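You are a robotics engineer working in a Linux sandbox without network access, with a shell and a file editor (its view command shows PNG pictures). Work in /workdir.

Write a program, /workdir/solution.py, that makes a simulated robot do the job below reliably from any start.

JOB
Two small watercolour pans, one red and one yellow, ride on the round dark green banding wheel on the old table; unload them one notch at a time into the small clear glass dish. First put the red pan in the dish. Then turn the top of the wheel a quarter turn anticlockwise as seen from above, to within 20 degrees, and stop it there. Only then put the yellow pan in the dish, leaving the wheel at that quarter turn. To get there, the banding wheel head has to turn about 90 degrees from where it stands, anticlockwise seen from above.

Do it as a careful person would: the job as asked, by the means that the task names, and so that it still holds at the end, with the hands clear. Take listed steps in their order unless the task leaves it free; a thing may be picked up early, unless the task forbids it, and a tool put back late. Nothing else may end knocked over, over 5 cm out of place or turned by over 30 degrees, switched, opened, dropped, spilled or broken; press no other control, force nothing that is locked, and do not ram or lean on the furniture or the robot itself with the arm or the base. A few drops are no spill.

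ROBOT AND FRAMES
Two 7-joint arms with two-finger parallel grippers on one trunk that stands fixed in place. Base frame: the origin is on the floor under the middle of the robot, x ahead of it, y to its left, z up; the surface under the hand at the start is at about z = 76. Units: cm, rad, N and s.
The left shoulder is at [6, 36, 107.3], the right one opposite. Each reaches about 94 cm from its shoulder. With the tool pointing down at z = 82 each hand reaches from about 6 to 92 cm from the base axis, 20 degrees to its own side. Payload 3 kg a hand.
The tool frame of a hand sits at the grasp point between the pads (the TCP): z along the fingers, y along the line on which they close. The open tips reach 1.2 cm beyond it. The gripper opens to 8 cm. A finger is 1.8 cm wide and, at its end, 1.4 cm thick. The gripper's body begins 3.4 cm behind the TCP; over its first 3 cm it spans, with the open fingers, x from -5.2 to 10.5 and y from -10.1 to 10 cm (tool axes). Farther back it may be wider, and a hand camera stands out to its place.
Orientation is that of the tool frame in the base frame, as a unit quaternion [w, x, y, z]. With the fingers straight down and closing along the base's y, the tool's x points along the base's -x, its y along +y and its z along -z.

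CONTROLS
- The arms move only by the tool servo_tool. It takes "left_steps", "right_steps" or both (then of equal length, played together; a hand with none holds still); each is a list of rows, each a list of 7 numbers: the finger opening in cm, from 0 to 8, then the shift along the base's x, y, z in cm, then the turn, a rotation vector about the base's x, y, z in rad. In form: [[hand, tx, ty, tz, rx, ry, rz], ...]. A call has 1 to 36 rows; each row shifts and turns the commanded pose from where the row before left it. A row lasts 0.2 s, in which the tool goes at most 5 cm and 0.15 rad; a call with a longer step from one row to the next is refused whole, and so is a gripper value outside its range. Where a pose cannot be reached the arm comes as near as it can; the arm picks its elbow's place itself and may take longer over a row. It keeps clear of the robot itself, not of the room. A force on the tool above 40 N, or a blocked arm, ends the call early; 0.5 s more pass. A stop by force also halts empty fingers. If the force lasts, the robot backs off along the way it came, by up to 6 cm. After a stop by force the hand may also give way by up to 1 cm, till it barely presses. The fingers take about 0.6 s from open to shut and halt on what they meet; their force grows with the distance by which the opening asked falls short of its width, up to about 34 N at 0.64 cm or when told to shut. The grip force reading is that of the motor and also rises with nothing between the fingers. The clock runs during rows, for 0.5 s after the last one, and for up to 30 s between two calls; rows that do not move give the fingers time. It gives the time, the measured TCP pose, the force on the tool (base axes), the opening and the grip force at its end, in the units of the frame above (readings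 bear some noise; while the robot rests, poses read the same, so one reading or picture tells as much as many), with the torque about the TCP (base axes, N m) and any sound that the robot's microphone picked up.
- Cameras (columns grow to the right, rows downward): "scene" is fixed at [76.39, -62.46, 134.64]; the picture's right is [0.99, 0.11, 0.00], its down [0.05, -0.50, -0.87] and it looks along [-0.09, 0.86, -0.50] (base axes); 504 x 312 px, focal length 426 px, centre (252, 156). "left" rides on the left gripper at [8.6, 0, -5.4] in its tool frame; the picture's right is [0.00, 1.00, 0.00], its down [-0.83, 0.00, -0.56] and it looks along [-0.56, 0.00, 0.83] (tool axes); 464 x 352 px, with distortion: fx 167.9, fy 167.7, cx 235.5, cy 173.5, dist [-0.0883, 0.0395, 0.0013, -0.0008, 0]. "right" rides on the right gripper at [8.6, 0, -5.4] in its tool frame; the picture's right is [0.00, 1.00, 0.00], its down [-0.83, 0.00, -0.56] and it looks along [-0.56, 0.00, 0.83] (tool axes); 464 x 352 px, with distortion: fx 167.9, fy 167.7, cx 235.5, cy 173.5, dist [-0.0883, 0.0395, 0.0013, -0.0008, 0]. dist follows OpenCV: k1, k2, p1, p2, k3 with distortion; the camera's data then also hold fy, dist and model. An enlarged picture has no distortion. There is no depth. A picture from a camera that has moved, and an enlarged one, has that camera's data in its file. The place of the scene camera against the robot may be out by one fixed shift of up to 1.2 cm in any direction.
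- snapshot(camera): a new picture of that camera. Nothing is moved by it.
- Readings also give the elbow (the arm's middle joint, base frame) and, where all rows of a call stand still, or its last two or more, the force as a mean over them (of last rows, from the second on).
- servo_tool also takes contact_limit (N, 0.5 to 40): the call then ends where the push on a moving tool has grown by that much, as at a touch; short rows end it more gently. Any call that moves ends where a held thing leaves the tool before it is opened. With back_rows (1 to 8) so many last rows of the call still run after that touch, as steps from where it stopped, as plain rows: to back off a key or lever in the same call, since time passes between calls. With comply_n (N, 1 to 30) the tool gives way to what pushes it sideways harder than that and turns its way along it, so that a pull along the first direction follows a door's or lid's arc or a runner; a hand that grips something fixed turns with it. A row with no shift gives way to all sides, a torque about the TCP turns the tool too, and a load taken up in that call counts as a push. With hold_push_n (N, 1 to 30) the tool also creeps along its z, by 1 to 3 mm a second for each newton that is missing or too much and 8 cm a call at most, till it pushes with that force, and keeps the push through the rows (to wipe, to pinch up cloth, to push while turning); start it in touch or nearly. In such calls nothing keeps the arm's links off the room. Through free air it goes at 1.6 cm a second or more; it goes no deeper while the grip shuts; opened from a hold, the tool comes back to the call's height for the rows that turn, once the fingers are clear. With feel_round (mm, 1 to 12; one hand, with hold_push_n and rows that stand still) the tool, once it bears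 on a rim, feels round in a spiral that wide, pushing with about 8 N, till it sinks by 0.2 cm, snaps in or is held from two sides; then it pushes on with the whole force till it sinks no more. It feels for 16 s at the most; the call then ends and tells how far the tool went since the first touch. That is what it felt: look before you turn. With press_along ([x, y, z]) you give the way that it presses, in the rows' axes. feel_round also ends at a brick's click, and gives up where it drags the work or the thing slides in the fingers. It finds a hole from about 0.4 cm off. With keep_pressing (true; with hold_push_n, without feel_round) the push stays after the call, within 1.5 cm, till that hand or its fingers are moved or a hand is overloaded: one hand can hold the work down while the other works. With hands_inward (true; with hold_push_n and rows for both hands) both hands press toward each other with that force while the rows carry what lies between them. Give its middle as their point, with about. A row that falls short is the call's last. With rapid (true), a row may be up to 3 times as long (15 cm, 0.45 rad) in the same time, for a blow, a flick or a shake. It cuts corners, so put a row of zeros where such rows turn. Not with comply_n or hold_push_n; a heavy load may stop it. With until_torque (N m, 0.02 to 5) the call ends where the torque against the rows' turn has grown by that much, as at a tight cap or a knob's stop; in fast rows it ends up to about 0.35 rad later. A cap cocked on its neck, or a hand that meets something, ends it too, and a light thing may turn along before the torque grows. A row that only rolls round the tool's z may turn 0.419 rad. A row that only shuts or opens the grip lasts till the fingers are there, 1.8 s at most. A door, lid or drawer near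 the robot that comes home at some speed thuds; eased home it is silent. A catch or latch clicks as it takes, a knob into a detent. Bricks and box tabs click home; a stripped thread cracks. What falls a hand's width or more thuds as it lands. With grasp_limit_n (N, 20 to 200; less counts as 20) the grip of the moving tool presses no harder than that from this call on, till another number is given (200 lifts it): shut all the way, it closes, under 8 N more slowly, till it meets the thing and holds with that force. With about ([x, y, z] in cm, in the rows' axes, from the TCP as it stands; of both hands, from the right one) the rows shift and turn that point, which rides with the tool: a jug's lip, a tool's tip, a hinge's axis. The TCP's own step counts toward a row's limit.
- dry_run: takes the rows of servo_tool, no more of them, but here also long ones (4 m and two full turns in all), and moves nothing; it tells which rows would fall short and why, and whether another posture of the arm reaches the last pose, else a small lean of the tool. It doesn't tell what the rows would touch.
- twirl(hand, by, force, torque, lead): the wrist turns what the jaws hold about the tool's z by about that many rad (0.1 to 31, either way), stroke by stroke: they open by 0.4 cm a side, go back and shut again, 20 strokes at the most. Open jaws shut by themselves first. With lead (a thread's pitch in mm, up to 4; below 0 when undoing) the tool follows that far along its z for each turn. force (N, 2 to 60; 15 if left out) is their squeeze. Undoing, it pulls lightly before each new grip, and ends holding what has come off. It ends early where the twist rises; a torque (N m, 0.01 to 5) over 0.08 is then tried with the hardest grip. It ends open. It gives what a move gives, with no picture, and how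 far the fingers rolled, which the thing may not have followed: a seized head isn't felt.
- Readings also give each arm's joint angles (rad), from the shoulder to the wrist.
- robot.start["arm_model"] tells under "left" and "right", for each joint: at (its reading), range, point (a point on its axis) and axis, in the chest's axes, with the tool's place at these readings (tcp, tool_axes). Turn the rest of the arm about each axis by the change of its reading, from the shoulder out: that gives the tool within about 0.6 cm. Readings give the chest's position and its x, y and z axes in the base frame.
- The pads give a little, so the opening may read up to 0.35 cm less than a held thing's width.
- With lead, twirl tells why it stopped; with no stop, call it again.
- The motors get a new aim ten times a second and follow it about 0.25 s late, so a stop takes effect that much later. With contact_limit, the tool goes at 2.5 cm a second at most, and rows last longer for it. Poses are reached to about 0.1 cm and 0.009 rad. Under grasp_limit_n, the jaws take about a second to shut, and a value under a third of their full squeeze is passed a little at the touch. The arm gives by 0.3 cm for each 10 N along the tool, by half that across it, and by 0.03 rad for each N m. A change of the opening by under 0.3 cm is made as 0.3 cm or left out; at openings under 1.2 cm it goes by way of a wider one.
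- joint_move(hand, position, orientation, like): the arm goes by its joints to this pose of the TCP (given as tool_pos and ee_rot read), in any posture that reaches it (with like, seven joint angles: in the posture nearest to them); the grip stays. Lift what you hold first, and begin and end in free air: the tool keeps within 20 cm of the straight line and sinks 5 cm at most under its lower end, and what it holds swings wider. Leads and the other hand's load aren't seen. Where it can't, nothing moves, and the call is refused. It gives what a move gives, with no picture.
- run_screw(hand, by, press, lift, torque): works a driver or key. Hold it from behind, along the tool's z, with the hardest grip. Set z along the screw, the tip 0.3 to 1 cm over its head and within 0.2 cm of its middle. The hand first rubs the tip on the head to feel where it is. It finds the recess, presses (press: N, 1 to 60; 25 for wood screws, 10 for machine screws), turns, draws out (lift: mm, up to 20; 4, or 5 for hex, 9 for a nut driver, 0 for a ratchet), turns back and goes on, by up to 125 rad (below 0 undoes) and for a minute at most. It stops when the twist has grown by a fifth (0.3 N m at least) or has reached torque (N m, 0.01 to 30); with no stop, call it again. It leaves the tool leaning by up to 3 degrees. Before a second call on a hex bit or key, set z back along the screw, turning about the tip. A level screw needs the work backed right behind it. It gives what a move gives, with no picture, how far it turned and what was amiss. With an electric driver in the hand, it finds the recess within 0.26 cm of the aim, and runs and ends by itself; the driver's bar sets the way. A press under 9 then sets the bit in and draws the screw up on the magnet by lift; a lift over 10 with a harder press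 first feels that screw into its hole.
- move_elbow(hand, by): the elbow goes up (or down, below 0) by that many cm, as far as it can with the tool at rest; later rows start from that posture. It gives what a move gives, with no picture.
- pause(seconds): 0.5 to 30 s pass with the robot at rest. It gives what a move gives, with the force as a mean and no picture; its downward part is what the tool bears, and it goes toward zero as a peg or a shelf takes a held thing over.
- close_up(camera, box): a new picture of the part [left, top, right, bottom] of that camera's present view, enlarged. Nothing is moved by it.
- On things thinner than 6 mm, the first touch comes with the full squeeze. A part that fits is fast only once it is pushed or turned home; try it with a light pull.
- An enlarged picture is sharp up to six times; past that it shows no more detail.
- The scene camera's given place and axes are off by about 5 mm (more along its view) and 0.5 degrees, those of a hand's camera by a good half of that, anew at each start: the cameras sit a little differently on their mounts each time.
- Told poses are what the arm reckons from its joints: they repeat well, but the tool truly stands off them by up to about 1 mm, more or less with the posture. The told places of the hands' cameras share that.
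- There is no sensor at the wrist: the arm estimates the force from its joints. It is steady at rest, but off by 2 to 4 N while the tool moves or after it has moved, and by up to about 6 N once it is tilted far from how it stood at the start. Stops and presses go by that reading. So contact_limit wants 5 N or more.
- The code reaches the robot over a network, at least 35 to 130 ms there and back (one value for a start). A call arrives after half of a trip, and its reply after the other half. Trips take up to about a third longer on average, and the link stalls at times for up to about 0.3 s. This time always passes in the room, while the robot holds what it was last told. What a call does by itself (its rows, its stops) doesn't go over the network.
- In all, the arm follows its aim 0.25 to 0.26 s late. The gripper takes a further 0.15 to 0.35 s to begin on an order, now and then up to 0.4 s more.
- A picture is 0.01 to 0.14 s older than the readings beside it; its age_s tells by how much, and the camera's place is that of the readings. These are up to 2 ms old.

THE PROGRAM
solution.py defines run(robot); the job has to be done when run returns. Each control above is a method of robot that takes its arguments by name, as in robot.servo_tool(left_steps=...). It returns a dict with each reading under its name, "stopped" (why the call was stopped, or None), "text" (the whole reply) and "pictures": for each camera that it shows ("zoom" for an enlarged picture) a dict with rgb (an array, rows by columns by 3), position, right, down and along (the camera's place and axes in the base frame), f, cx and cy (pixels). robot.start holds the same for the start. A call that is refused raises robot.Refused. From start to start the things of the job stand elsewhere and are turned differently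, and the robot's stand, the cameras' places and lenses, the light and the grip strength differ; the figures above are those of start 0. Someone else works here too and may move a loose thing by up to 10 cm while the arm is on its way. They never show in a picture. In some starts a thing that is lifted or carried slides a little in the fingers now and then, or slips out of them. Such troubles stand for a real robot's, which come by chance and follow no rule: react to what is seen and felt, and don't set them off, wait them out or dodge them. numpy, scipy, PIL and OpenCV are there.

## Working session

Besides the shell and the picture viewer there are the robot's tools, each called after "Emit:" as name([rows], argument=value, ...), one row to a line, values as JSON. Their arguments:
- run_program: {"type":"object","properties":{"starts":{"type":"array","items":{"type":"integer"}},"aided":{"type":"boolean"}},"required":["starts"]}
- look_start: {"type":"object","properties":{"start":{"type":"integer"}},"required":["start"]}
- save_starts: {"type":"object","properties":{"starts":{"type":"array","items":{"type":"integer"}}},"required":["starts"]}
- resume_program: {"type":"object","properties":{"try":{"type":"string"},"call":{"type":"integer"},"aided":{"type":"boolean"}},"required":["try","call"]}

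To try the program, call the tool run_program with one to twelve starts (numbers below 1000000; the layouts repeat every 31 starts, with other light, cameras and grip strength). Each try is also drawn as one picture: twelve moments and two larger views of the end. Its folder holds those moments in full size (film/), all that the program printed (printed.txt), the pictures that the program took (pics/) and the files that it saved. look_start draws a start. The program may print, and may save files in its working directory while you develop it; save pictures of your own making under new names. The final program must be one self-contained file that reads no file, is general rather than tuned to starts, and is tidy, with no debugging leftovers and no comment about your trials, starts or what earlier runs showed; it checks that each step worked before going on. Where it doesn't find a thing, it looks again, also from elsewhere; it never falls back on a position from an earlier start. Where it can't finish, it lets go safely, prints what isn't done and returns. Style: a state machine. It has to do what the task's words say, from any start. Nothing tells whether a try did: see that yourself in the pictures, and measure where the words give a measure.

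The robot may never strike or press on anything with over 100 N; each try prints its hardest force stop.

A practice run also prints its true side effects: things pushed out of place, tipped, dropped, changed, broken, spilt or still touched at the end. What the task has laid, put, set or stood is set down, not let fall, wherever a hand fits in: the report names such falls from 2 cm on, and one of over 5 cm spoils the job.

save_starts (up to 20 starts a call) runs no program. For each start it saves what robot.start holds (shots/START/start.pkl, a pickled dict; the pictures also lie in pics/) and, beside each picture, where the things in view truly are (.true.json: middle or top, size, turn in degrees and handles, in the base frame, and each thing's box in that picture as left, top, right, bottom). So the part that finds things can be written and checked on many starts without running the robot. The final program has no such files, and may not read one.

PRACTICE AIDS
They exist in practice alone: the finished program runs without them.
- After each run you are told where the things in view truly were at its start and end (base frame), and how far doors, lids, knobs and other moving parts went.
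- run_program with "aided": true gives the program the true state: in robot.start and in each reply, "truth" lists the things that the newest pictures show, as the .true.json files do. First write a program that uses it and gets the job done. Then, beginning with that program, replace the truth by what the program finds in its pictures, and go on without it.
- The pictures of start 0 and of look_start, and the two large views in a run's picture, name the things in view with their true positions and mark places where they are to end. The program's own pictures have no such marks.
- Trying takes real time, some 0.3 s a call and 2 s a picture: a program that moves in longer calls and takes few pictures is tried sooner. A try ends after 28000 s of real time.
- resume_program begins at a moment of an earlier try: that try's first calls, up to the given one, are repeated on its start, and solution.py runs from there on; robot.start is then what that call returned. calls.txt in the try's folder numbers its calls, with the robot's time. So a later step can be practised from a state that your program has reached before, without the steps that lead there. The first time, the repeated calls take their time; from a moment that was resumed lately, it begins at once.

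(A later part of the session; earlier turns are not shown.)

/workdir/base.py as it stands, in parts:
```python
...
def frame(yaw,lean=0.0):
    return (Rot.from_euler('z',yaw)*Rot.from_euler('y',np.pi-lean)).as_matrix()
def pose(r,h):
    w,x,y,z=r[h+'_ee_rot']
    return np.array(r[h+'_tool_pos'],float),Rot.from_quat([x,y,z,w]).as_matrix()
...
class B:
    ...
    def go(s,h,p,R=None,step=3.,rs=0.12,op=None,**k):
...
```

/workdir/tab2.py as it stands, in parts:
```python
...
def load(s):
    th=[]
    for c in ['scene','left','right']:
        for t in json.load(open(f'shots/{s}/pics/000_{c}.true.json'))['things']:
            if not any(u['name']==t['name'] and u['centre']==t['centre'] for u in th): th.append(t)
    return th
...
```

```bash
cd /workdir; mkdir -p src; cat > src/a_head.py <<'E'
"""Unload two watercolour pans from a banding wheel into a glass dish.

The red pan goes first, then the wheel is turned a quarter turn anticlockwise with the
fingertips, then the yellow pan follows. Lengths are in cm, angles in rad, in the base frame.
"""
from dataclasses import dataclass

import cv2
import numpy as np
from scipy import ndimage, optimize
from scipy.spatial.transform import Rotation

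TABLE_Z = 76.0
WHEEL_Z = TABLE_Z + 9.0
WHEEL_RADIUS = 9.15
DISH_FLOOR_Z = TABLE_Z + 0.6
DISH_RIM_Z = TABLE_Z + 4.2
DISH_RADIUS = 5.2
DISH_INSIDE = ((3.2, 3.9, 4.45, 4.85), (0.6, 1.2, 2.3, 4.2))    # radii, heights
PAN_SIZE = np.array([3.2, 2.2, 1.0])

TRAVEL_Z = WHEEL_Z + 4.5
TIP_GAP = 0.25
SPARE_REACH = 0.7
TOUCH_N = 7.0
QUARTER = np.pi / 2


# ---------------------------------------------------------------- geometry

def unit(angle):
    return np.stack([np.cos(angle), np.sin(angle)], -1)


def wrap(angle, period=2 * np.pi):
    return (angle + period / 2) % period - period / 2


def distance(a, b):
    return np.linalg.norm(np.asarray(a)[..., :2] - np.asarray(b)[..., :2], axis=-1)


def at(xy, z):
    xy = np.asarray(xy, float)[..., :2]
    return np.concatenate([xy, np.broadcast_to(z, xy.shape[:-1])[..., None]], -1)


def about_z(angle):
    return Rotation.from_euler("z", angle).as_matrix()


def tool_axes(yaw, lean=0.0):
    """Fingers down, leaning toward the heading yaw, and closing level across it."""
    return about_z(yaw) @ Rotation.from_euler("y", np.pi - lean).as_matrix()


def lattice(*axes):
    return np.stack(np.meshgrid(*axes, indexing="ij"), -1).reshape(-1, len(axes))


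@dataclass
class Pan:
    """A pan at rest: its middle, the heading of its long side and the height it lies on."""
    xy: np.ndarray
    yaw: float
    base: float
    size: np.ndarray = None
    score: float = 0.0

    def __post_init__(self):
        if self.size is None:
            self.size = PAN_SIZE

    def gap(self, xy):
        local = np.abs((xy - self.xy) @ about_z(self.yaw)[:2, :2]) - self.size[:2] / 2
        return np.linalg.norm(np.maximum(local, 0), axis=-1)

    def points(self):
        box = lattice(np.linspace(-0.5, 0.5, 5), np.linspace(-0.5, 0.5, 5), (0, 1)) * self.size
        return box @ about_z(self.yaw).T + at(self.xy, self.base)
E
cat > src/c_plan.py <<'E'


# ---------------------------------------------------------------- planning

def finger_points(opening):
    points = []
    for z in (1.2, 0.4, -0.4, -1.1, -1.8, -2.6, -3.4):
        thickness = min(2.6, 1.4 + 0.5 * max(0.0, -z - 0.4))
        ys = opening / 2 + np.array([0, thickness / 2, thickness])
        points.append(lattice((-0.9, 0, 0.9), np.r_[ys, -ys], (z,)))
    return np.vstack(points)


def body_points():
    span = np.linspace(-10.2, 10.2, 21)
    narrow = (-2.2, 0, 2.2)
    parts = [lattice((-1.8, 0, 1.8), span, (-3.4,)),
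             lattice((-2.3, 2.3), span, (-6.0,)),
             lattice((-3.1, 3.1), span, (-9.0,)),
             lattice((-5.25, -3.0), narrow, (-4.3, -8.0)),
             at(4.6 * unit(np.linspace(0, 2 * np.pi, 16)), -10.0)]
    camera = ((9.4, -4.8), (10.9, -6.9), (7.4, -6.1), (8.4, -5.4), (5.5, -7.4))
    return np.vstack(parts + [lattice((x,), narrow, (z,)) for x, z in camera])


BODY = body_points()


@dataclass
class Layout:
    """What stands on the table, as a map of heights that a hand must stay above."""
    wheel: np.ndarray
    dish: np.ndarray = None
    pans: tuple = ()

    def height(self, xy, margin):
        on_wheel = distance(xy, self.wheel) < WHEEL_RADIUS + margin
        top = np.where(on_wheel, WHEEL_Z, TABLE_Z)
        if self.dish is not None:
            r = distance(xy, self.dish)
            wall = TABLE_Z + np.interp(r + margin, *DISH_INSIDE)
            top = np.where(r < DISH_RADIUS + margin, np.maximum(top, wall), top)
        for pan in self.pans:
            top = np.where(pan.gap(xy) <= margin, np.maximum(top, pan.base + pan.size[2]), top)
        return top

    def lowest(self, spots, axes, points, margin, above):
        """How low the TCP may come at each spot before these tool points get too near."""
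        offsets = points @ axes.T
        tops = self.height(spots[:, None] + offsets[:, :2], margin)
        return (tops + above - offsets[:, 2]).max(1)

    def lowest_hand(self, spots, axes, opening, margin=0.3):
        return np.maximum(self.lowest(spots, axes, BODY, 0.9, 0.35),
                          self.lowest(spots, axes, finger_points(opening), margin, 0.0))


@dataclass
class Move:
    """A planned pose of the hand, with the opening that the fingers have there."""
    position: np.ndarray
    yaw: float
    lean: float
    opening: float
    cost: float

    @property
    def axes(self):
        return tool_axes(self.yaw, self.lean)


@dataclass
class Hold:
    """A pan in the fingers: its points and its upward axis in the tool frame."""
    points: np.ndarray
    up: np.ndarray
    width: float


LEANS = np.radians(np.arange(-32, 33, 4))


def tip_depth(lean):
    return 1.2 * np.cos(lean) + 0.9 * abs(np.sin(lean))


def cheapest(moves):
    return min(moves, key=lambda move: move.cost, default=None)


def plan_grasp(arm, pan, layout, wanted_lean=0.0):
    """The best way to take a pan by two opposite sides, or None."""
    ahead = arm.bearing(pan.xy)
    moves = []
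    for side in range(4):
        width = pan.size[side % 2]
        for skew in np.radians([0, -10, 10, -20, 20, -30, 30]):
            yaw = ahead + wrap(pan.yaw + side * QUARTER + skew + QUARTER - ahead)
            if abs(yaw - ahead) > np.radians(95):
                continue
            across = width * np.cos(skew) + pan.size[1 - side % 2] * abs(np.sin(skew))
            for lean in LEANS:
                axes = tool_axes(yaw, lean)
                position = at(pan.xy, pan.base + tip_depth(lean) + TIP_GAP)
                if arm.spare_reach(position, axes) < SPARE_REACH:
                    continue
                for slack in (1.8, 1.3, 0.8):
                    if layout.lowest_hand(pan.xy[None], axes, across + slack)[0] <= position[2]:
                        cost = (2 * abs(lean - wanted_lean) + abs(lean) + 0.5 * (yaw - ahead) ** 2
                                + 4 * abs(skew) + (1.8 - slack) + 0.1 * width)
                        moves.append(Move(position, yaw, lean, across + slack, cost))
                        break
    return cheapest(moves)


def hold_of(pan, position, axes, width):
    return Hold((pan.points() - position) @ axes, axes[2].copy(), width)


def plan_release(arm, hold, layout, spots, floor, spot_cost):
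    """The pose that brings the held pan lowest and most nearly level over one of the spots."""
    ahead = arm.bearing(spots.mean(0))
    opening = hold.width + 0.7
    moves = []
    for lean in LEANS:
        tilt = np.arccos(np.clip(tool_axes(0, lean)[2] @ hold.up, -1, 1))
        if tilt > np.radians(33):
            continue
        for yaw in ahead + np.radians(np.arange(-80, 81, 10)):
            axes = tool_axes(yaw, lean)
            offsets = hold.points @ axes.T
            tcp = spots - offsets.mean(0)[:2]
            resting = floor - offsets[:, 2].min()
            near = arm.spare_reach(at(tcp, resting), axes) >= SPARE_REACH
            if not near.any():
                continue
            tcp = tcp[near]
            z = np.maximum(layout.lowest_hand(tcp, axes, opening),
                           layout.lowest(tcp, axes, hold.points, 0.2, 0.0))
            cost = (2 * (z - resting) + 1.5 * tilt + 0.5 * abs(lean) + 0.3 * (yaw - ahead) ** 2
                    + spot_cost(spots[near], axes))
            best = np.argmin(cost)
            move = Move(at(tcp[best], z[best]), yaw, lean, opening, cost[best])
            move.fall = z[best] - resting
            moves.append(move)
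    return cheapest(moves)


def plan_dish_release(arm, hold, layout):
    """A place on the dish's floor; in an empty dish, one that leaves room for the next pan."""
    offsets = lattice(*[np.arange(-2.1, 2.11, 0.3)] * 2)
    spots = layout.dish + offsets[distance(offsets, (0, 0)) <= 2.15]
    inside = [pan for pan in layout.pans if distance(pan.xy, layout.dish) < DISH_RADIUS]

    def spot_cost(spots, axes):
        if inside:
            return 0.1 * distance(spots, layout.dish)
        forward = np.array([axes[1, 1], -axes[0, 1]])
        return 0.7 * np.abs(1.6 - (spots - layout.dish) @ forward)

    return plan_release(arm, hold, layout, spots, DISH_FLOOR_Z, spot_cost)


def plan_turn(arm, layout, angle):
    """Where to set the shut fingers on the wheel so that they can ride round by the angle."""
    ahead = arm.bearing(layout.wheel)
    stages = np.linspace(0, angle, 5)
    moves = []
    for radius in (7.0, 6.0, 5.0):
        for aside in np.radians(np.arange(-40, 91, 10)):
            start = ahead + np.pi - angle / 2 + aside
            path = layout.wheel + radius * unit(start + stages)
            for twist in np.radians([0, -15, 15]):
                yaw = ahead - angle / 2 + twist
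                for lean in LEANS[LEANS >= 0]:
                    z = WHEEL_Z + tip_depth(lean)
                    if any(arm.spare_reach(at(xy, z), tool_axes(yaw + stage, lean)) < SPARE_REACH
                           for xy, stage in zip(path, stages)):
                        continue
                    pans_only = Layout(layout.wheel, None, layout.pans)
                    if pans_only.lowest_hand(path[:1], tool_axes(yaw, lean), 0, 1.0)[0] <= z + 0.01:
                        cost = 3 * lean + 0.5 * abs(aside) + abs(twist) + 0.3 * (7 - radius)
                        moves.append(Move(at(path[0], z), yaw, lean, 0.0, cost))
                    break
    return cheapest(moves)
E
cat > src/d_arm.py <<'E'


# ---------------------------------------------------------------- the arms

class Arm:
    """One arm with its gripper and its camera."""

    def __init__(self, robot, name):
        self.robot, self.name = robot, name
        self.reading = robot.start
        self.opening = float(robot.start[name + "_width"])
        model = robot.start["arm_model"][name]
        joints = np.array(model["point"])
        tool_z = np.array(model["axis"][6])
        wrist = np.array(model["tcp"]) - joints[5]
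        chest = np.array(robot.start["chest axes"]).T
        self.shoulder = robot.start["chest position"] + chest @ joints[0]
        self.length = np.linalg.norm(joints[3] - joints[0]) + np.linalg.norm(joints[5] - joints[3])
        self.hand_length = abs(wrist @ tool_z)
        self.wrist_offset = np.linalg.norm(np.cross(wrist, tool_z))

    @property
    def position(self):
        return np.array(self.reading[self.name + "_tool_pos"], float)

    @property
    def axes(self):
        w, x, y, z = self.reading[self.name + "_ee_rot"]
        return Rotation.from_quat([x, y, z, w]).as_matrix()

    @property
    def width(self):
        return self.reading[self.name + "_width"]

    def bearing(self, xy):
        dx, dy = np.asarray(xy)[:2] - self.shoulder[:2]
        return np.arctan2(dy, dx)

    def spare_reach(self, position, axes):
        """How much further the arm could stretch with the tool in this pose."""
        to_shoulder = self.shoulder - (position - self.hand_length * axes[:, 2])
        along = to_shoulder @ axes[:, 2]
        across = np.linalg.norm(np.cross(to_shoulder, axes[:, 2]), axis=-1)
        return self.length - np.hypot(along, across - self.wrist_offset)
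E
cat > test_plan.py <<'E'
import pickle,time,sys
exec(open('src/a_head.py').read()+open('src/c_plan.py').read()+open('src/d_arm.py').read())
from tab2 import load
class Rb: pass
for s in range(31):
    rb=Rb();rb.start=pickle.load(open(f'shots/{s}/start.pkl','rb'));th=load(s)
    L=Arm(rb,'left');Rr=Arm(rb,'right')
    w=np.array([t for t in th if t['name']=='banding wheel head'][0]['centre'][:2])
    di=np.array([t for t in th if 'dish' in t['name']][0]['centre'][:2])
    ps=sorted([t for t in th if 'pan' in t['name']],key=lambda t:t['centre'][0])
    red,yel=[Pan(np.array(t['centre'][:2]),np.radians(t['yaw']+90),85) for t in ps]
    y2=Pan(w+about_z(QUARTER)[:2,:2]@(yel.xy-w),yel.yaw+QUARTER,85)
    t0=time.time();o=f'{s:2d}';indish=()
    for pan,others in((red,(yel,)),(y2,())):
        g=plan_grasp(L,pan,Layout(w,di,others))
        if g is None: o+=' | NO GRASP';continue
        wd=2.2 if abs(wrap(g.yaw-pan.yaw,np.pi))<0.7 else 3.2
        h=hold_of(pan,g.position,g.axes,wd)
        r=plan_dish_release(L,h,Layout(w,di,indish))
        o+=f' | g lean {np.degrees(g.lean):3.0f} yaw {np.degrees(g.yaw-L.bearing(pan.xy)):4.0f} op {g.opening:.1f}'
        if r is None: o+=' NO REL';continue
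        o+=f' rel lean {np.degrees(r.lean):3.0f} yaw {np.degrees(r.yaw-L.bearing(di)):4.0f} fall {r.fall:.1f} off {np.round(r.position[:2]-di,1)}'
        indish=(Pan(r.position[:2]+(h.points@r.axes.T).mean(0)[:2],r.yaw+pan.yaw-g.yaw,76.6),)
    t=plan_turn(L,Layout(w,di,(yel,)),QUARTER)
    print(o,'| turn',round(np.degrees(t.lean)),round(t.cost,1),f'{time.time()-t0:.1f}s')
E
python3 test_plan.py
```

```text
 0 | g lean  12 yaw    3 op 5.0 rel lean  32 yaw   40 fall 1.9 off [-2.2 -0.4] | g lean   0 yaw   11 op 4.0 rel lean  32 yaw   40 fall 1.1 off [-2.  -0.1] | turn 4 0.3 0.4s
 1 | g lean   0 yaw   -7 op 5.0 rel lean  24 yaw   20 fall 0.1 off [ 0.5 -0.2] | g lean  16 yaw   36 op 5.0 rel lean  28 yaw   20 fall 0.7 off [-0.8  0.1] | turn 0 0.0 0.8s
 2 | g lean  12 yaw   -6 op 4.0 rel lean  12 yaw   20 fall 0.0 off [ 0.9 -0.3] | g lean  16 yaw   24 op 4.0 rel lean  28 yaw   10 fall 0.5 off [-1.1  0.7] | turn 4 0.2 1.3s
 3 | g lean   0 yaw   -3 op 4.0 rel lean   8 yaw  -10 fall 0.1 off [ 0.2 -0.2] | g lean   0 yaw   43 op 4.0 rel lean  16 yaw  -10 fall 0.3 off [-1.1  0.8] | turn 0 0.3 3.3s
 4 | g lean   0 yaw  -22 op 5.0 rel lean   8 yaw  -10 fall 0.1 off [ 0.2 -0.2] | g lean   0 yaw    1 op 4.0 rel lean  16 yaw  -10 fall 0.3 off [-0.8  1.1] | turn 0 0.0 3.4s
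 5 | g lean   8 yaw    9 op 4.0 rel lean  12 yaw    0 fall 0.0 off [ 0.8 -0.6] | g lean   8 yaw   23 op 5.0 rel lean  20 yaw    0 fall 0.7 off [-0.8  0.7] | turn 28 1.8 2.3s
 6 | g lean   0 yaw   22 op 4.0 rel lean  28 yaw   10 fall 0.0 off [ 1.1 -0.4] | g lean  32 yaw  -28 op 5.0 rel lean  20 yaw   10 fall 0.3 off [-1.   0.5] | turn 4 0.2 0.5s
 7 | g lean   0 yaw  -11 op 5.0 rel lean   8 yaw  -10 fall 0.2 off [ 0.2 -0.2] | g lean   0 yaw   -3 op 5.0 rel lean   0 yaw   -0 fall 1.0 off [0. 0.] | turn 0 0.1 2.7s
 8 | g lean   0 yaw   18 op 4.0 rel lean   8 yaw   -0 fall 0.0 off [ 0.8 -0.5] | g lean   8 yaw   30 op 5.0 rel lean  20 yaw   -0 fall 0.7 off [-0.8  0.7] | turn 0 0.0 3.3s
 9 | g lean   0 yaw    9 op 5.0 rel lean  16 yaw    0 fall 0.1 off [ 0.4 -0.2] | g lean   0 yaw  -15 op 5.0 rel lean   8 yaw   10 fall 0.8 off [-1.   0.3] | turn 0 0.0 3.3s
10 | g lean   0 yaw   32 op 5.0 rel lean  16 yaw   10 fall 0.1 off [ 0.4 -0.2] | g lean  12 yaw   13 op 4.0 rel lean  24 yaw   10 fall 0.5 off [-0.8  0.7] | turn 0 0.0 1.2s
11 | g lean   0 yaw  -30 op 5.0 rel lean   8 yaw  -10 fall 0.2 off [ 0.2 -0.2] | g lean   0 yaw   36 op 4.0 rel lean  16 yaw  -10 fall 0.3 off [-0.8  1.1] | turn 0 0.0 3.3s
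12 | g lean   0 yaw    2 op 4.0 rel lean   8 yaw  -10 fall 0.0 off [ 0.8 -0.8] | g lean   8 yaw   28 op 5.0 rel lean  24 yaw  -10 fall 0.5 off [-0.8  0.8] | turn 0 0.0 3.0s
13 | g lean   0 yaw  -34 op 4.0 rel lean   8 yaw   20 fall 0.0 off [ 1.1 -0.3] | g lean   0 yaw  -12 op 4.0 rel lean  20 yaw   30 fall 0.2 off [-1.2  0. ] | turn 0 0.0 2.9s
14 | g lean   0 yaw   34 op 5.0 rel lean   8 yaw  -10 fall 0.2 off [ 0.2 -0.2] | g lean   0 yaw   22 op 4.0 rel lean  16 yaw  -10 fall 0.3 off [-0.8  1.1] | turn 0 0.0 3.3s
15 | g lean   0 yaw   46 op 4.0 rel lean   8 yaw  -10 fall 0.0 off [ 0.8 -0.8] | g lean   0 yaw   32 op 5.0 rel lean  16 yaw  -10 fall 0.6 off [-0.8  0.8] | turn 0 0.0 3.0s
16 | g lean   8 yaw   12 op 4.0 rel lean  12 yaw   10 fall 0.0 off [ 0.8 -0.6] | g lean  20 yaw  -40 op 4.0 rel lean  -4 yaw   10 fall 0.1 off [-1.4  0.7] | turn 4 0.2 2.0s
17 | g lean   8 yaw  -12 op 5.0 rel lean  24 yaw  -10 fall 0.1 off [ 0.4 -0.4] | g lean  12 yaw  -15 op 5.0 rel lean  24 yaw  -10 fall 0.7 off [-0.8  0.8] | turn 0 0.0 1.8s
18 | g lean   0 yaw   48 op 4.0 rel lean   8 yaw  -10 fall 0.0 off [ 0.8 -0.8] | g lean   0 yaw   31 op 4.0 rel lean  20 yaw  -10 fall 0.2 off [-0.8  0.8] | turn 0 0.0 3.5s
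19 | g lean   0 yaw  -22 op 4.0 rel lean  12 yaw   10 fall 0.0 off [ 1.  -0.5] | g lean   0 yaw   16 op 5.0 rel lean  16 yaw   10 fall 0.5 off [-0.8  0.4] | turn 0 0.0 2.3s
20 | g lean   4 yaw   20 op 4.0 rel lean  16 yaw   10 fall 0.0 off [ 1.  -0.5] | g lean   8 yaw   36 op 4.0 rel lean  28 yaw   10 fall 0.2 off [-0.9  0.5] | turn 4 0.2 1.1s
21 | g lean   0 yaw   18 op 4.0 rel lean   8 yaw  -10 fall 0.0 off [ 0.8 -0.8] | g lean   0 yaw   17 op 4.0 rel lean  20 yaw  -10 fall 0.2 off [-0.8  0.8] | turn 0 0.0 1.9s
22 | g lean   0 yaw   26 op 5.0 rel lean   8 yaw  -10 fall 0.1 off [ 0.2 -0.2] | g lean   0 yaw  -25 op 5.0 rel lean   0 yaw   -0 fall 1.0 off [0. 0.] | turn 0 0.0 2.4s
23 | g lean   0 yaw  -28 op 4.0 rel lean   8 yaw  -10 fall 0.0 off [ 0.8 -0.8] | g lean   0 yaw   27 op 4.0 rel lean  20 yaw  -10 fall 0.2 off [-0.8  0.8] | turn 0 0.0 1.8s
24 | g lean   4 yaw    4 op 5.0 rel lean  16 yaw   10 fall 0.1 off [ 0.4 -0.2] | g lean   4 yaw   -9 op 5.0 rel lean   8 yaw   10 fall 0.9 off [-0.7  0.3] | turn 0 0.0 1.4s
25 | g lean   0 yaw    1 op 4.0 rel lean   8 yaw  -10 fall 0.0 off [ 0.8 -0.8] | g lean   0 yaw  -42 op 4.0 rel lean  20 yaw  -10 fall 0.2 off [-0.8  0.8] | turn 0 0.0 2.4s
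26 | g lean   0 yaw  -24 op 5.0 rel lean   8 yaw  -10 fall 0.1 off [ 0.2 -0.2] | g lean   0 yaw  -31 op 5.0 rel lean   0 yaw    0 fall 1.0 off [0. 0.] | turn 0 0.0 2.8s
27 | g lean   0 yaw  -36 op 4.0 rel lean   4 yaw   50 fall 0.0 off [0.8 0.3] | g lean   0 yaw   26 op 4.0 rel lean  16 yaw   30 fall 0.3 off [-1.8 -0. ] | turn 0 0.0 2.1s
28 | g lean   0 yaw   -0 op 5.0 rel lean   8 yaw  -10 fall 0.1 off [ 0.2 -0.2] | g lean   0 yaw   26 op 4.0 rel lean  16 yaw  -10 fall 0.3 off [-1.1  0.8] | turn 0 0.0 3.3s
29 | g lean   0 yaw  -11 op 5.0 rel lean  12 yaw   30 fall 0.1 off [ 0.4 -0. ] | g lean   0 yaw  -28 op 4.0 rel lean  20 yaw   30 fall 0.2 off [-1.2 -0. ] | turn 0 0.0 2.5s
30 | g lean   0 yaw  -35 op 5.0 rel lean  12 yaw   30 fall 0.1 off [ 0.4 -0. ] | g lean   0 yaw    6 op 4.0 rel lean  20 yaw   30 fall 0.2 off [-1.2 -0. ] | turn 0 0.0 2.9s
```

```bash
cd /workdir; sed -n '1,9p' exp1.py > exp3.py; cat >> exp3.py <<'E'
def run(robot):
    b=B(robot)
    def dish():
        r=robot.snapshot(camera='left')
        t=[t for t in r['truth'] if 'dish' in t['name']][0]
        return np.array(t['centre']),t['tilt']
    b.go('right',[42,-38,108],frame(0))
    d=np.array([t for t in robot.start['truth'] if 'dish' in t['name']][0]['centre'])
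    R=frame(0)
    b.go('left',[d[0],d[1],88],R,op=0)
    d,_=dish()
    b.go('left',[d[0],d[1],80],R,op=0)
    b.go('left',[d[0],d[1],77],R,step=.25,contact_limit=6)
    print('#floor',b.r['left_tool_pos'])
    sg=1
    for op in (0,2.7,3.7):
      for h in (0.25,0.7,1.3,2.5):
        d,_=dish()
        b.go('left',[d[0],d[1],76.6+1.2+h],R,step=.5,op=op)
        b.go('left',[d[0],d[1]+sg*4,76.6+1.2+h],R,step=.3,op=op) if op==0 and h in(0.25,1.3) and 0 else None
        b.go('left',[d[0]+sg*4,d[1],76.6+1.2+h],R,step=.3,op=op)
        d,tl=dish();p=np.array(b.r['left_tool_pos']);o=p-d
        print('#',op,b.r['left_width'],'tip h',round(p[2]-1.2-76,2),'off',np.round(o[:2],2),'corner r',round(np.hypot(abs(o[0])+.9,abs(o[1])+b.r['left_width']/2+1.4),2),'dish z',d[2],tl,b.r['left_force'])
        sg=-sg
    for h in (0.25,0.7,1.3,2.5):
        d,_=dish()
        b.go('left',[d[0],d[1],76.6+1.2+h],R,step=.5,op=0)
        b.go('left',[d[0],d[1]-sg*3.5,76.6+1.2+h],R,step=.3)
        d,tl=dish();p=np.array(b.r['left_tool_pos']);o=p-d
        print('#Y tip h',round(p[2]-1.2-76,2),'off',np.round(o[:2],2),'corner r',round(np.hypot(abs(o[0])+.9,abs(o[1])+b.r['left_width']/2+1.4),2),'dish z',d[2],tl,b.r['left_force'])
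        sg=-sg
E
cat base.py exp3.py > solution.py
```

```text
(no output)
```

Emit:
run_program(starts=[13], aided=true)

```text
start 13: the program ran to its end; ended at 92 s after 69 calls; force stops 0; side effects: glass dish is still touched; picture: runs/007_start13/film.png
truly, at the start (base frame, cm): watercolour pan middle [80.3, 15.1, 85.5], turned -140.0 degrees; small glass dish middle [66.9, -4.9, 78.1], turned -28.0 degrees; banding wheel head middle [82.0, 13.0, 84.3], turned to 0.0 degrees (shut 0.0, open 360.0); watercolour pan middle [85.9, 17.0, 85.5], turned -27.0 degrees; tall beaded vase middle [86.3, 39.0, 97.5], turned 180.0 degrees; terracotta vase middle [79.8, 53.0, 95.3], turned 180.0 degrees; dried flower bunch middle [94.1, -25.1, 99.9], turned 180.0 degrees; slim vase middle [74.4, 61.5, 88.2], turned 180.0 degrees; banding wheel middle [82.0, 13.0, 79.1], turned 180.0 degrees
truly, at the end (base frame, cm): watercolour pan middle [80.3, 15.1, 85.5], turned -140.0 degrees; small glass dish middle [68.4, -5.5, 78.1], turned -24.0 degrees; banding wheel head middle [82.0, 13.0, 84.3], turned to 0.0 degrees (shut 0.0, open 360.0); watercolour pan middle [85.9, 17.0, 85.5], turned -27.0 degrees; far table drawer middle [74.5, -7.5, 67.7], slid to 0.0 (shut 0.0, open 31.2); banding wheel middle [82.0, 13.0, 79.1], turned 180.0 degrees; grey urn middle [93.1, -25.0, 89.7], turned 180.0 degrees; wide saucer middle [94.5, -25.0, 77.4], turned 180.0 degrees; dried flower bunch middle [94.1, -25.1, 99.9], turned 180.0 degrees; paper strip middle [31.0, -69.8, 80.0], its own corners [[43.9, -65.3, 80.1], [17.9, -65.8, 80.1], [18.0, -74.3, 80.1], [44.0, -73.8, 80.0]], 100% lying open
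truly, parts that move: banding wheel head turns from 0 (shut) to 360 (open) degrees: 0 at the start, 0 to 0 on the way, 0 at the end; far table drawer slides from 0 (shut) to 312 (open) mm: 0 at the start, 0 to 0 on the way, 0 at the end
[1.4, 0.6, -1.0] q [0.501, 1.082, 0.103, 1.126, -0.11, 0.935, 0.609] t 58.6
go left [66.5 -5.1 78.5] err [0.09 0.08 0.03] 0.007 stop None F [2.5, 0.3, 2.4] q [0.515, 0.949, 0.106, 1.367, -0.113, 0.829, 0.648] t 62.0
# 3.7 3.7 tip h 1.33 off [-1.51  0.08] corner r 4.11 dish z 78.1 0 [2.5, 0.3, 2.4]
go left [68.1 -5.1 79.1] err [-0.01  0.01 -0.09] 0.007 stop None F [1.2, 0.2, -0.2] q [0.513, 0.988, 0.099, 1.278, -0.112, 0.885, 0.644] t 63.5
go left [72.1 -5.1 79.1] err [ 0.04 -0.03  0.1 ] 0.01 stop None F [-0.3, -0.4, -0.7] q [0.501, 1.147, 0.098, 0.974, -0.103, 1.035, 0.599] t 66.9
# 3.7 3.7 tip h 2.0 off [ 1.64 -0.03] corner r 4.15 dish z 78.1 0 [-0.3, -0.4, -0.7]
go left [70.5 -5.1 80.3] err [ 0.02  0.01 -0.09] 0.006 stop None F [0.9, -0.2, -1.7] q [0.501, 1.045, 0.101, 1.138, -0.105, 0.96, 0.607] t 68.5
go left [66.5 -5.1 80.3] err [-0.03 -0.02  0.13] 0.007 stop None F [2.0, -0.2, -0.2] q [0.522, 0.913, 0.101, 1.379, -0.11, 0.857, 0.66] t 71.8
# 3.7 3.7 tip h 3.23 off [-1.83 -0.02] corner r 4.26 dish z 78.1 0 [2.0, -0.2, -0.2]
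go left [68.3  -5.1  78.05] err [-0.01  0.03 -0.1 ] 0.006 stop None F [0.3, 0.5, -0.7] q [0.51, 1.011, 0.101, 1.265, -0.105, 0.866, 0.632] t 74.0
go left [68.3  -8.6  78.05] err [0.03 0.06 0.25] 0.005 stop None F [0.1, 2.1, 3.2] q [0.557, 1.089, 0.099, 1.108, -0.108, 0.946, 0.663] t 77.0
#Y tip h 1.1 off [-0.07 -2.34] corner r 3.86 dish z 78.3 3 [0.1, 2.1, 3.2]
go left [68.4 -6.2 78.5] err [-0.02  0.01 -0.19] 0.006 stop None F [0.6, -0.5, -0.4] q [0.527, 1.031, 0.098, 1.215, -0.106, 0.899, 0.641] t 78.7
go left [68.4 -2.7 78.5] err [-0.05 -0.07  0.14] 0.004 stop None F [1.3, -1.6, -0.6] q [0.485, 0.956, 0.094, 1.349, -0.103, 0.841, 0.613] t 81.7
#Y tip h 1.44 off [-0.05  2.53] corner r 4.04 dish z 78.1 0 [1.3, -1.6, -0.6]
go left [68.4 -5.3 79.1] err [ 0.01  0.02 -0.05] 0.004 stop None F [0.4, 0.6, -1.1] q [0.517, 1.0, 0.096, 1.255, -0.103, 0.894, 0.637] t 83.7
go left [68.4 -8.8 79.1] err [ 0.03  0.12 -0.05] 0.006 stop None F [1.1, 0.7, 0.6] q [0.56, 1.084, 0.098, 1.096, -0.105, 0.967, 0.661] t 86.7
#Y tip h 1.85 off [ 0.03 -2.58] corner r 4.09 dish z 78.1 0 [1.1, 0.7, 0.6]
go left [68.4 -6.1 80.3] err [ 0.   -0.03  0.02] 0.006 stop None F [1.1, -1.2, 0.2] q [0.529, 0.995, 0.094, 1.227, -0.103, 0.927, 0.646] t 88.6
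go left [68.4 -2.6 80.3] err [-0.08 -0.11 -0.01] 0.007 stop None F [0.9, -0.8, 0.7] q [0.482, 0.92, 0.096, 1.368, -0.098, 0.853, 0.606] t 91.6
#Y tip h 3.09 off [-0.08  2.79] corner r 4.3 dish z 78.1 1 [0.9, -0.8, 0.7]
```

```bash
cd /workdir; grep "^#" runs/007_start13/printed.txt | cut -c1-200
```

```text
#floor [66.87, -4.88, 77.79]
# 0 0.0 tip h 1.03 off [ 2.55 -0.07] corner r 3.75 dish z 78.3 5 [-0.6, -0.7, 3.8]
# 0 0.0 tip h 1.35 off [-2.91 -0.04] corner r 4.07 dish z 78.1 0 [2.4, 0.1, 1.4]
# 0 0.0 tip h 1.95 off [2.97 0.04] corner r 4.13 dish z 78.1 0 [1.1, 0.8, -1.1]
# 0 0.0 tip h 3.05 off [-3.14 -0.01] corner r 4.28 dish z 78.1 0 [0.4, 0.0, 0.0]
# 2.7 2.7 tip h 1.09 off [ 1.74 -0.07] corner r 3.86 dish z 78.1 0 [-2.8, 0.2, 5.5]
# 2.7 2.7 tip h 1.31 off [-1.92 -0.06] corner r 3.98 dish z 78.1 0 [1.1, 0.4, 2.0]
# 2.7 2.7 tip h 1.83 off [2.02 0.  ] corner r 4.01 dish z 78.1 0 [-0.7, -0.5, -1.1]
# 2.7 2.7 tip h 3.15 off [-2.23 -0.03] corner r 4.19 dish z 78.1 0 [0.5, -0.1, 0.0]
# 3.7 3.7 tip h 1.11 off [1.25 0.04] corner r 3.93 dish z 78.1 0 [-2.1, 0.7, 5.1]
# 3.7 3.7 tip h 1.33 off [-1.51  0.08] corner r 4.11 dish z 78.1 0 [2.5, 0.3, 2.4]
# 3.7 3.7 tip h 2.0 off [ 1.64 -0.03] corner r 4.15 dish z 78.1 0 [-0.3, -0.4, -0.7]
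# 3.7 3.7 tip h 3.23 off [-1.83 -0.02] corner r 4.26 dish z 78.1 0 [2.0, -0.2, -0.2]
#Y tip h 1.1 off [-0.07 -2.34] corner r 3.86 dish z 78.3 3 [0.1, 2.1, 3.2]
#Y tip h 1.44 off [-0.05  2.53] corner r 4.04 dish z 78.1 0 [1.3, -1.6, -0.6]
#Y tip h 1.85 off [ 0.03 -2.58] corner r 4.09 dish z 78.1 0 [1.1, 0.7, 0.6]
#Y tip h 3.09 off [-0.08  2.79] corner r 4.3 dish z 78.1 1 [0.9, -0.8, 0.7]
```

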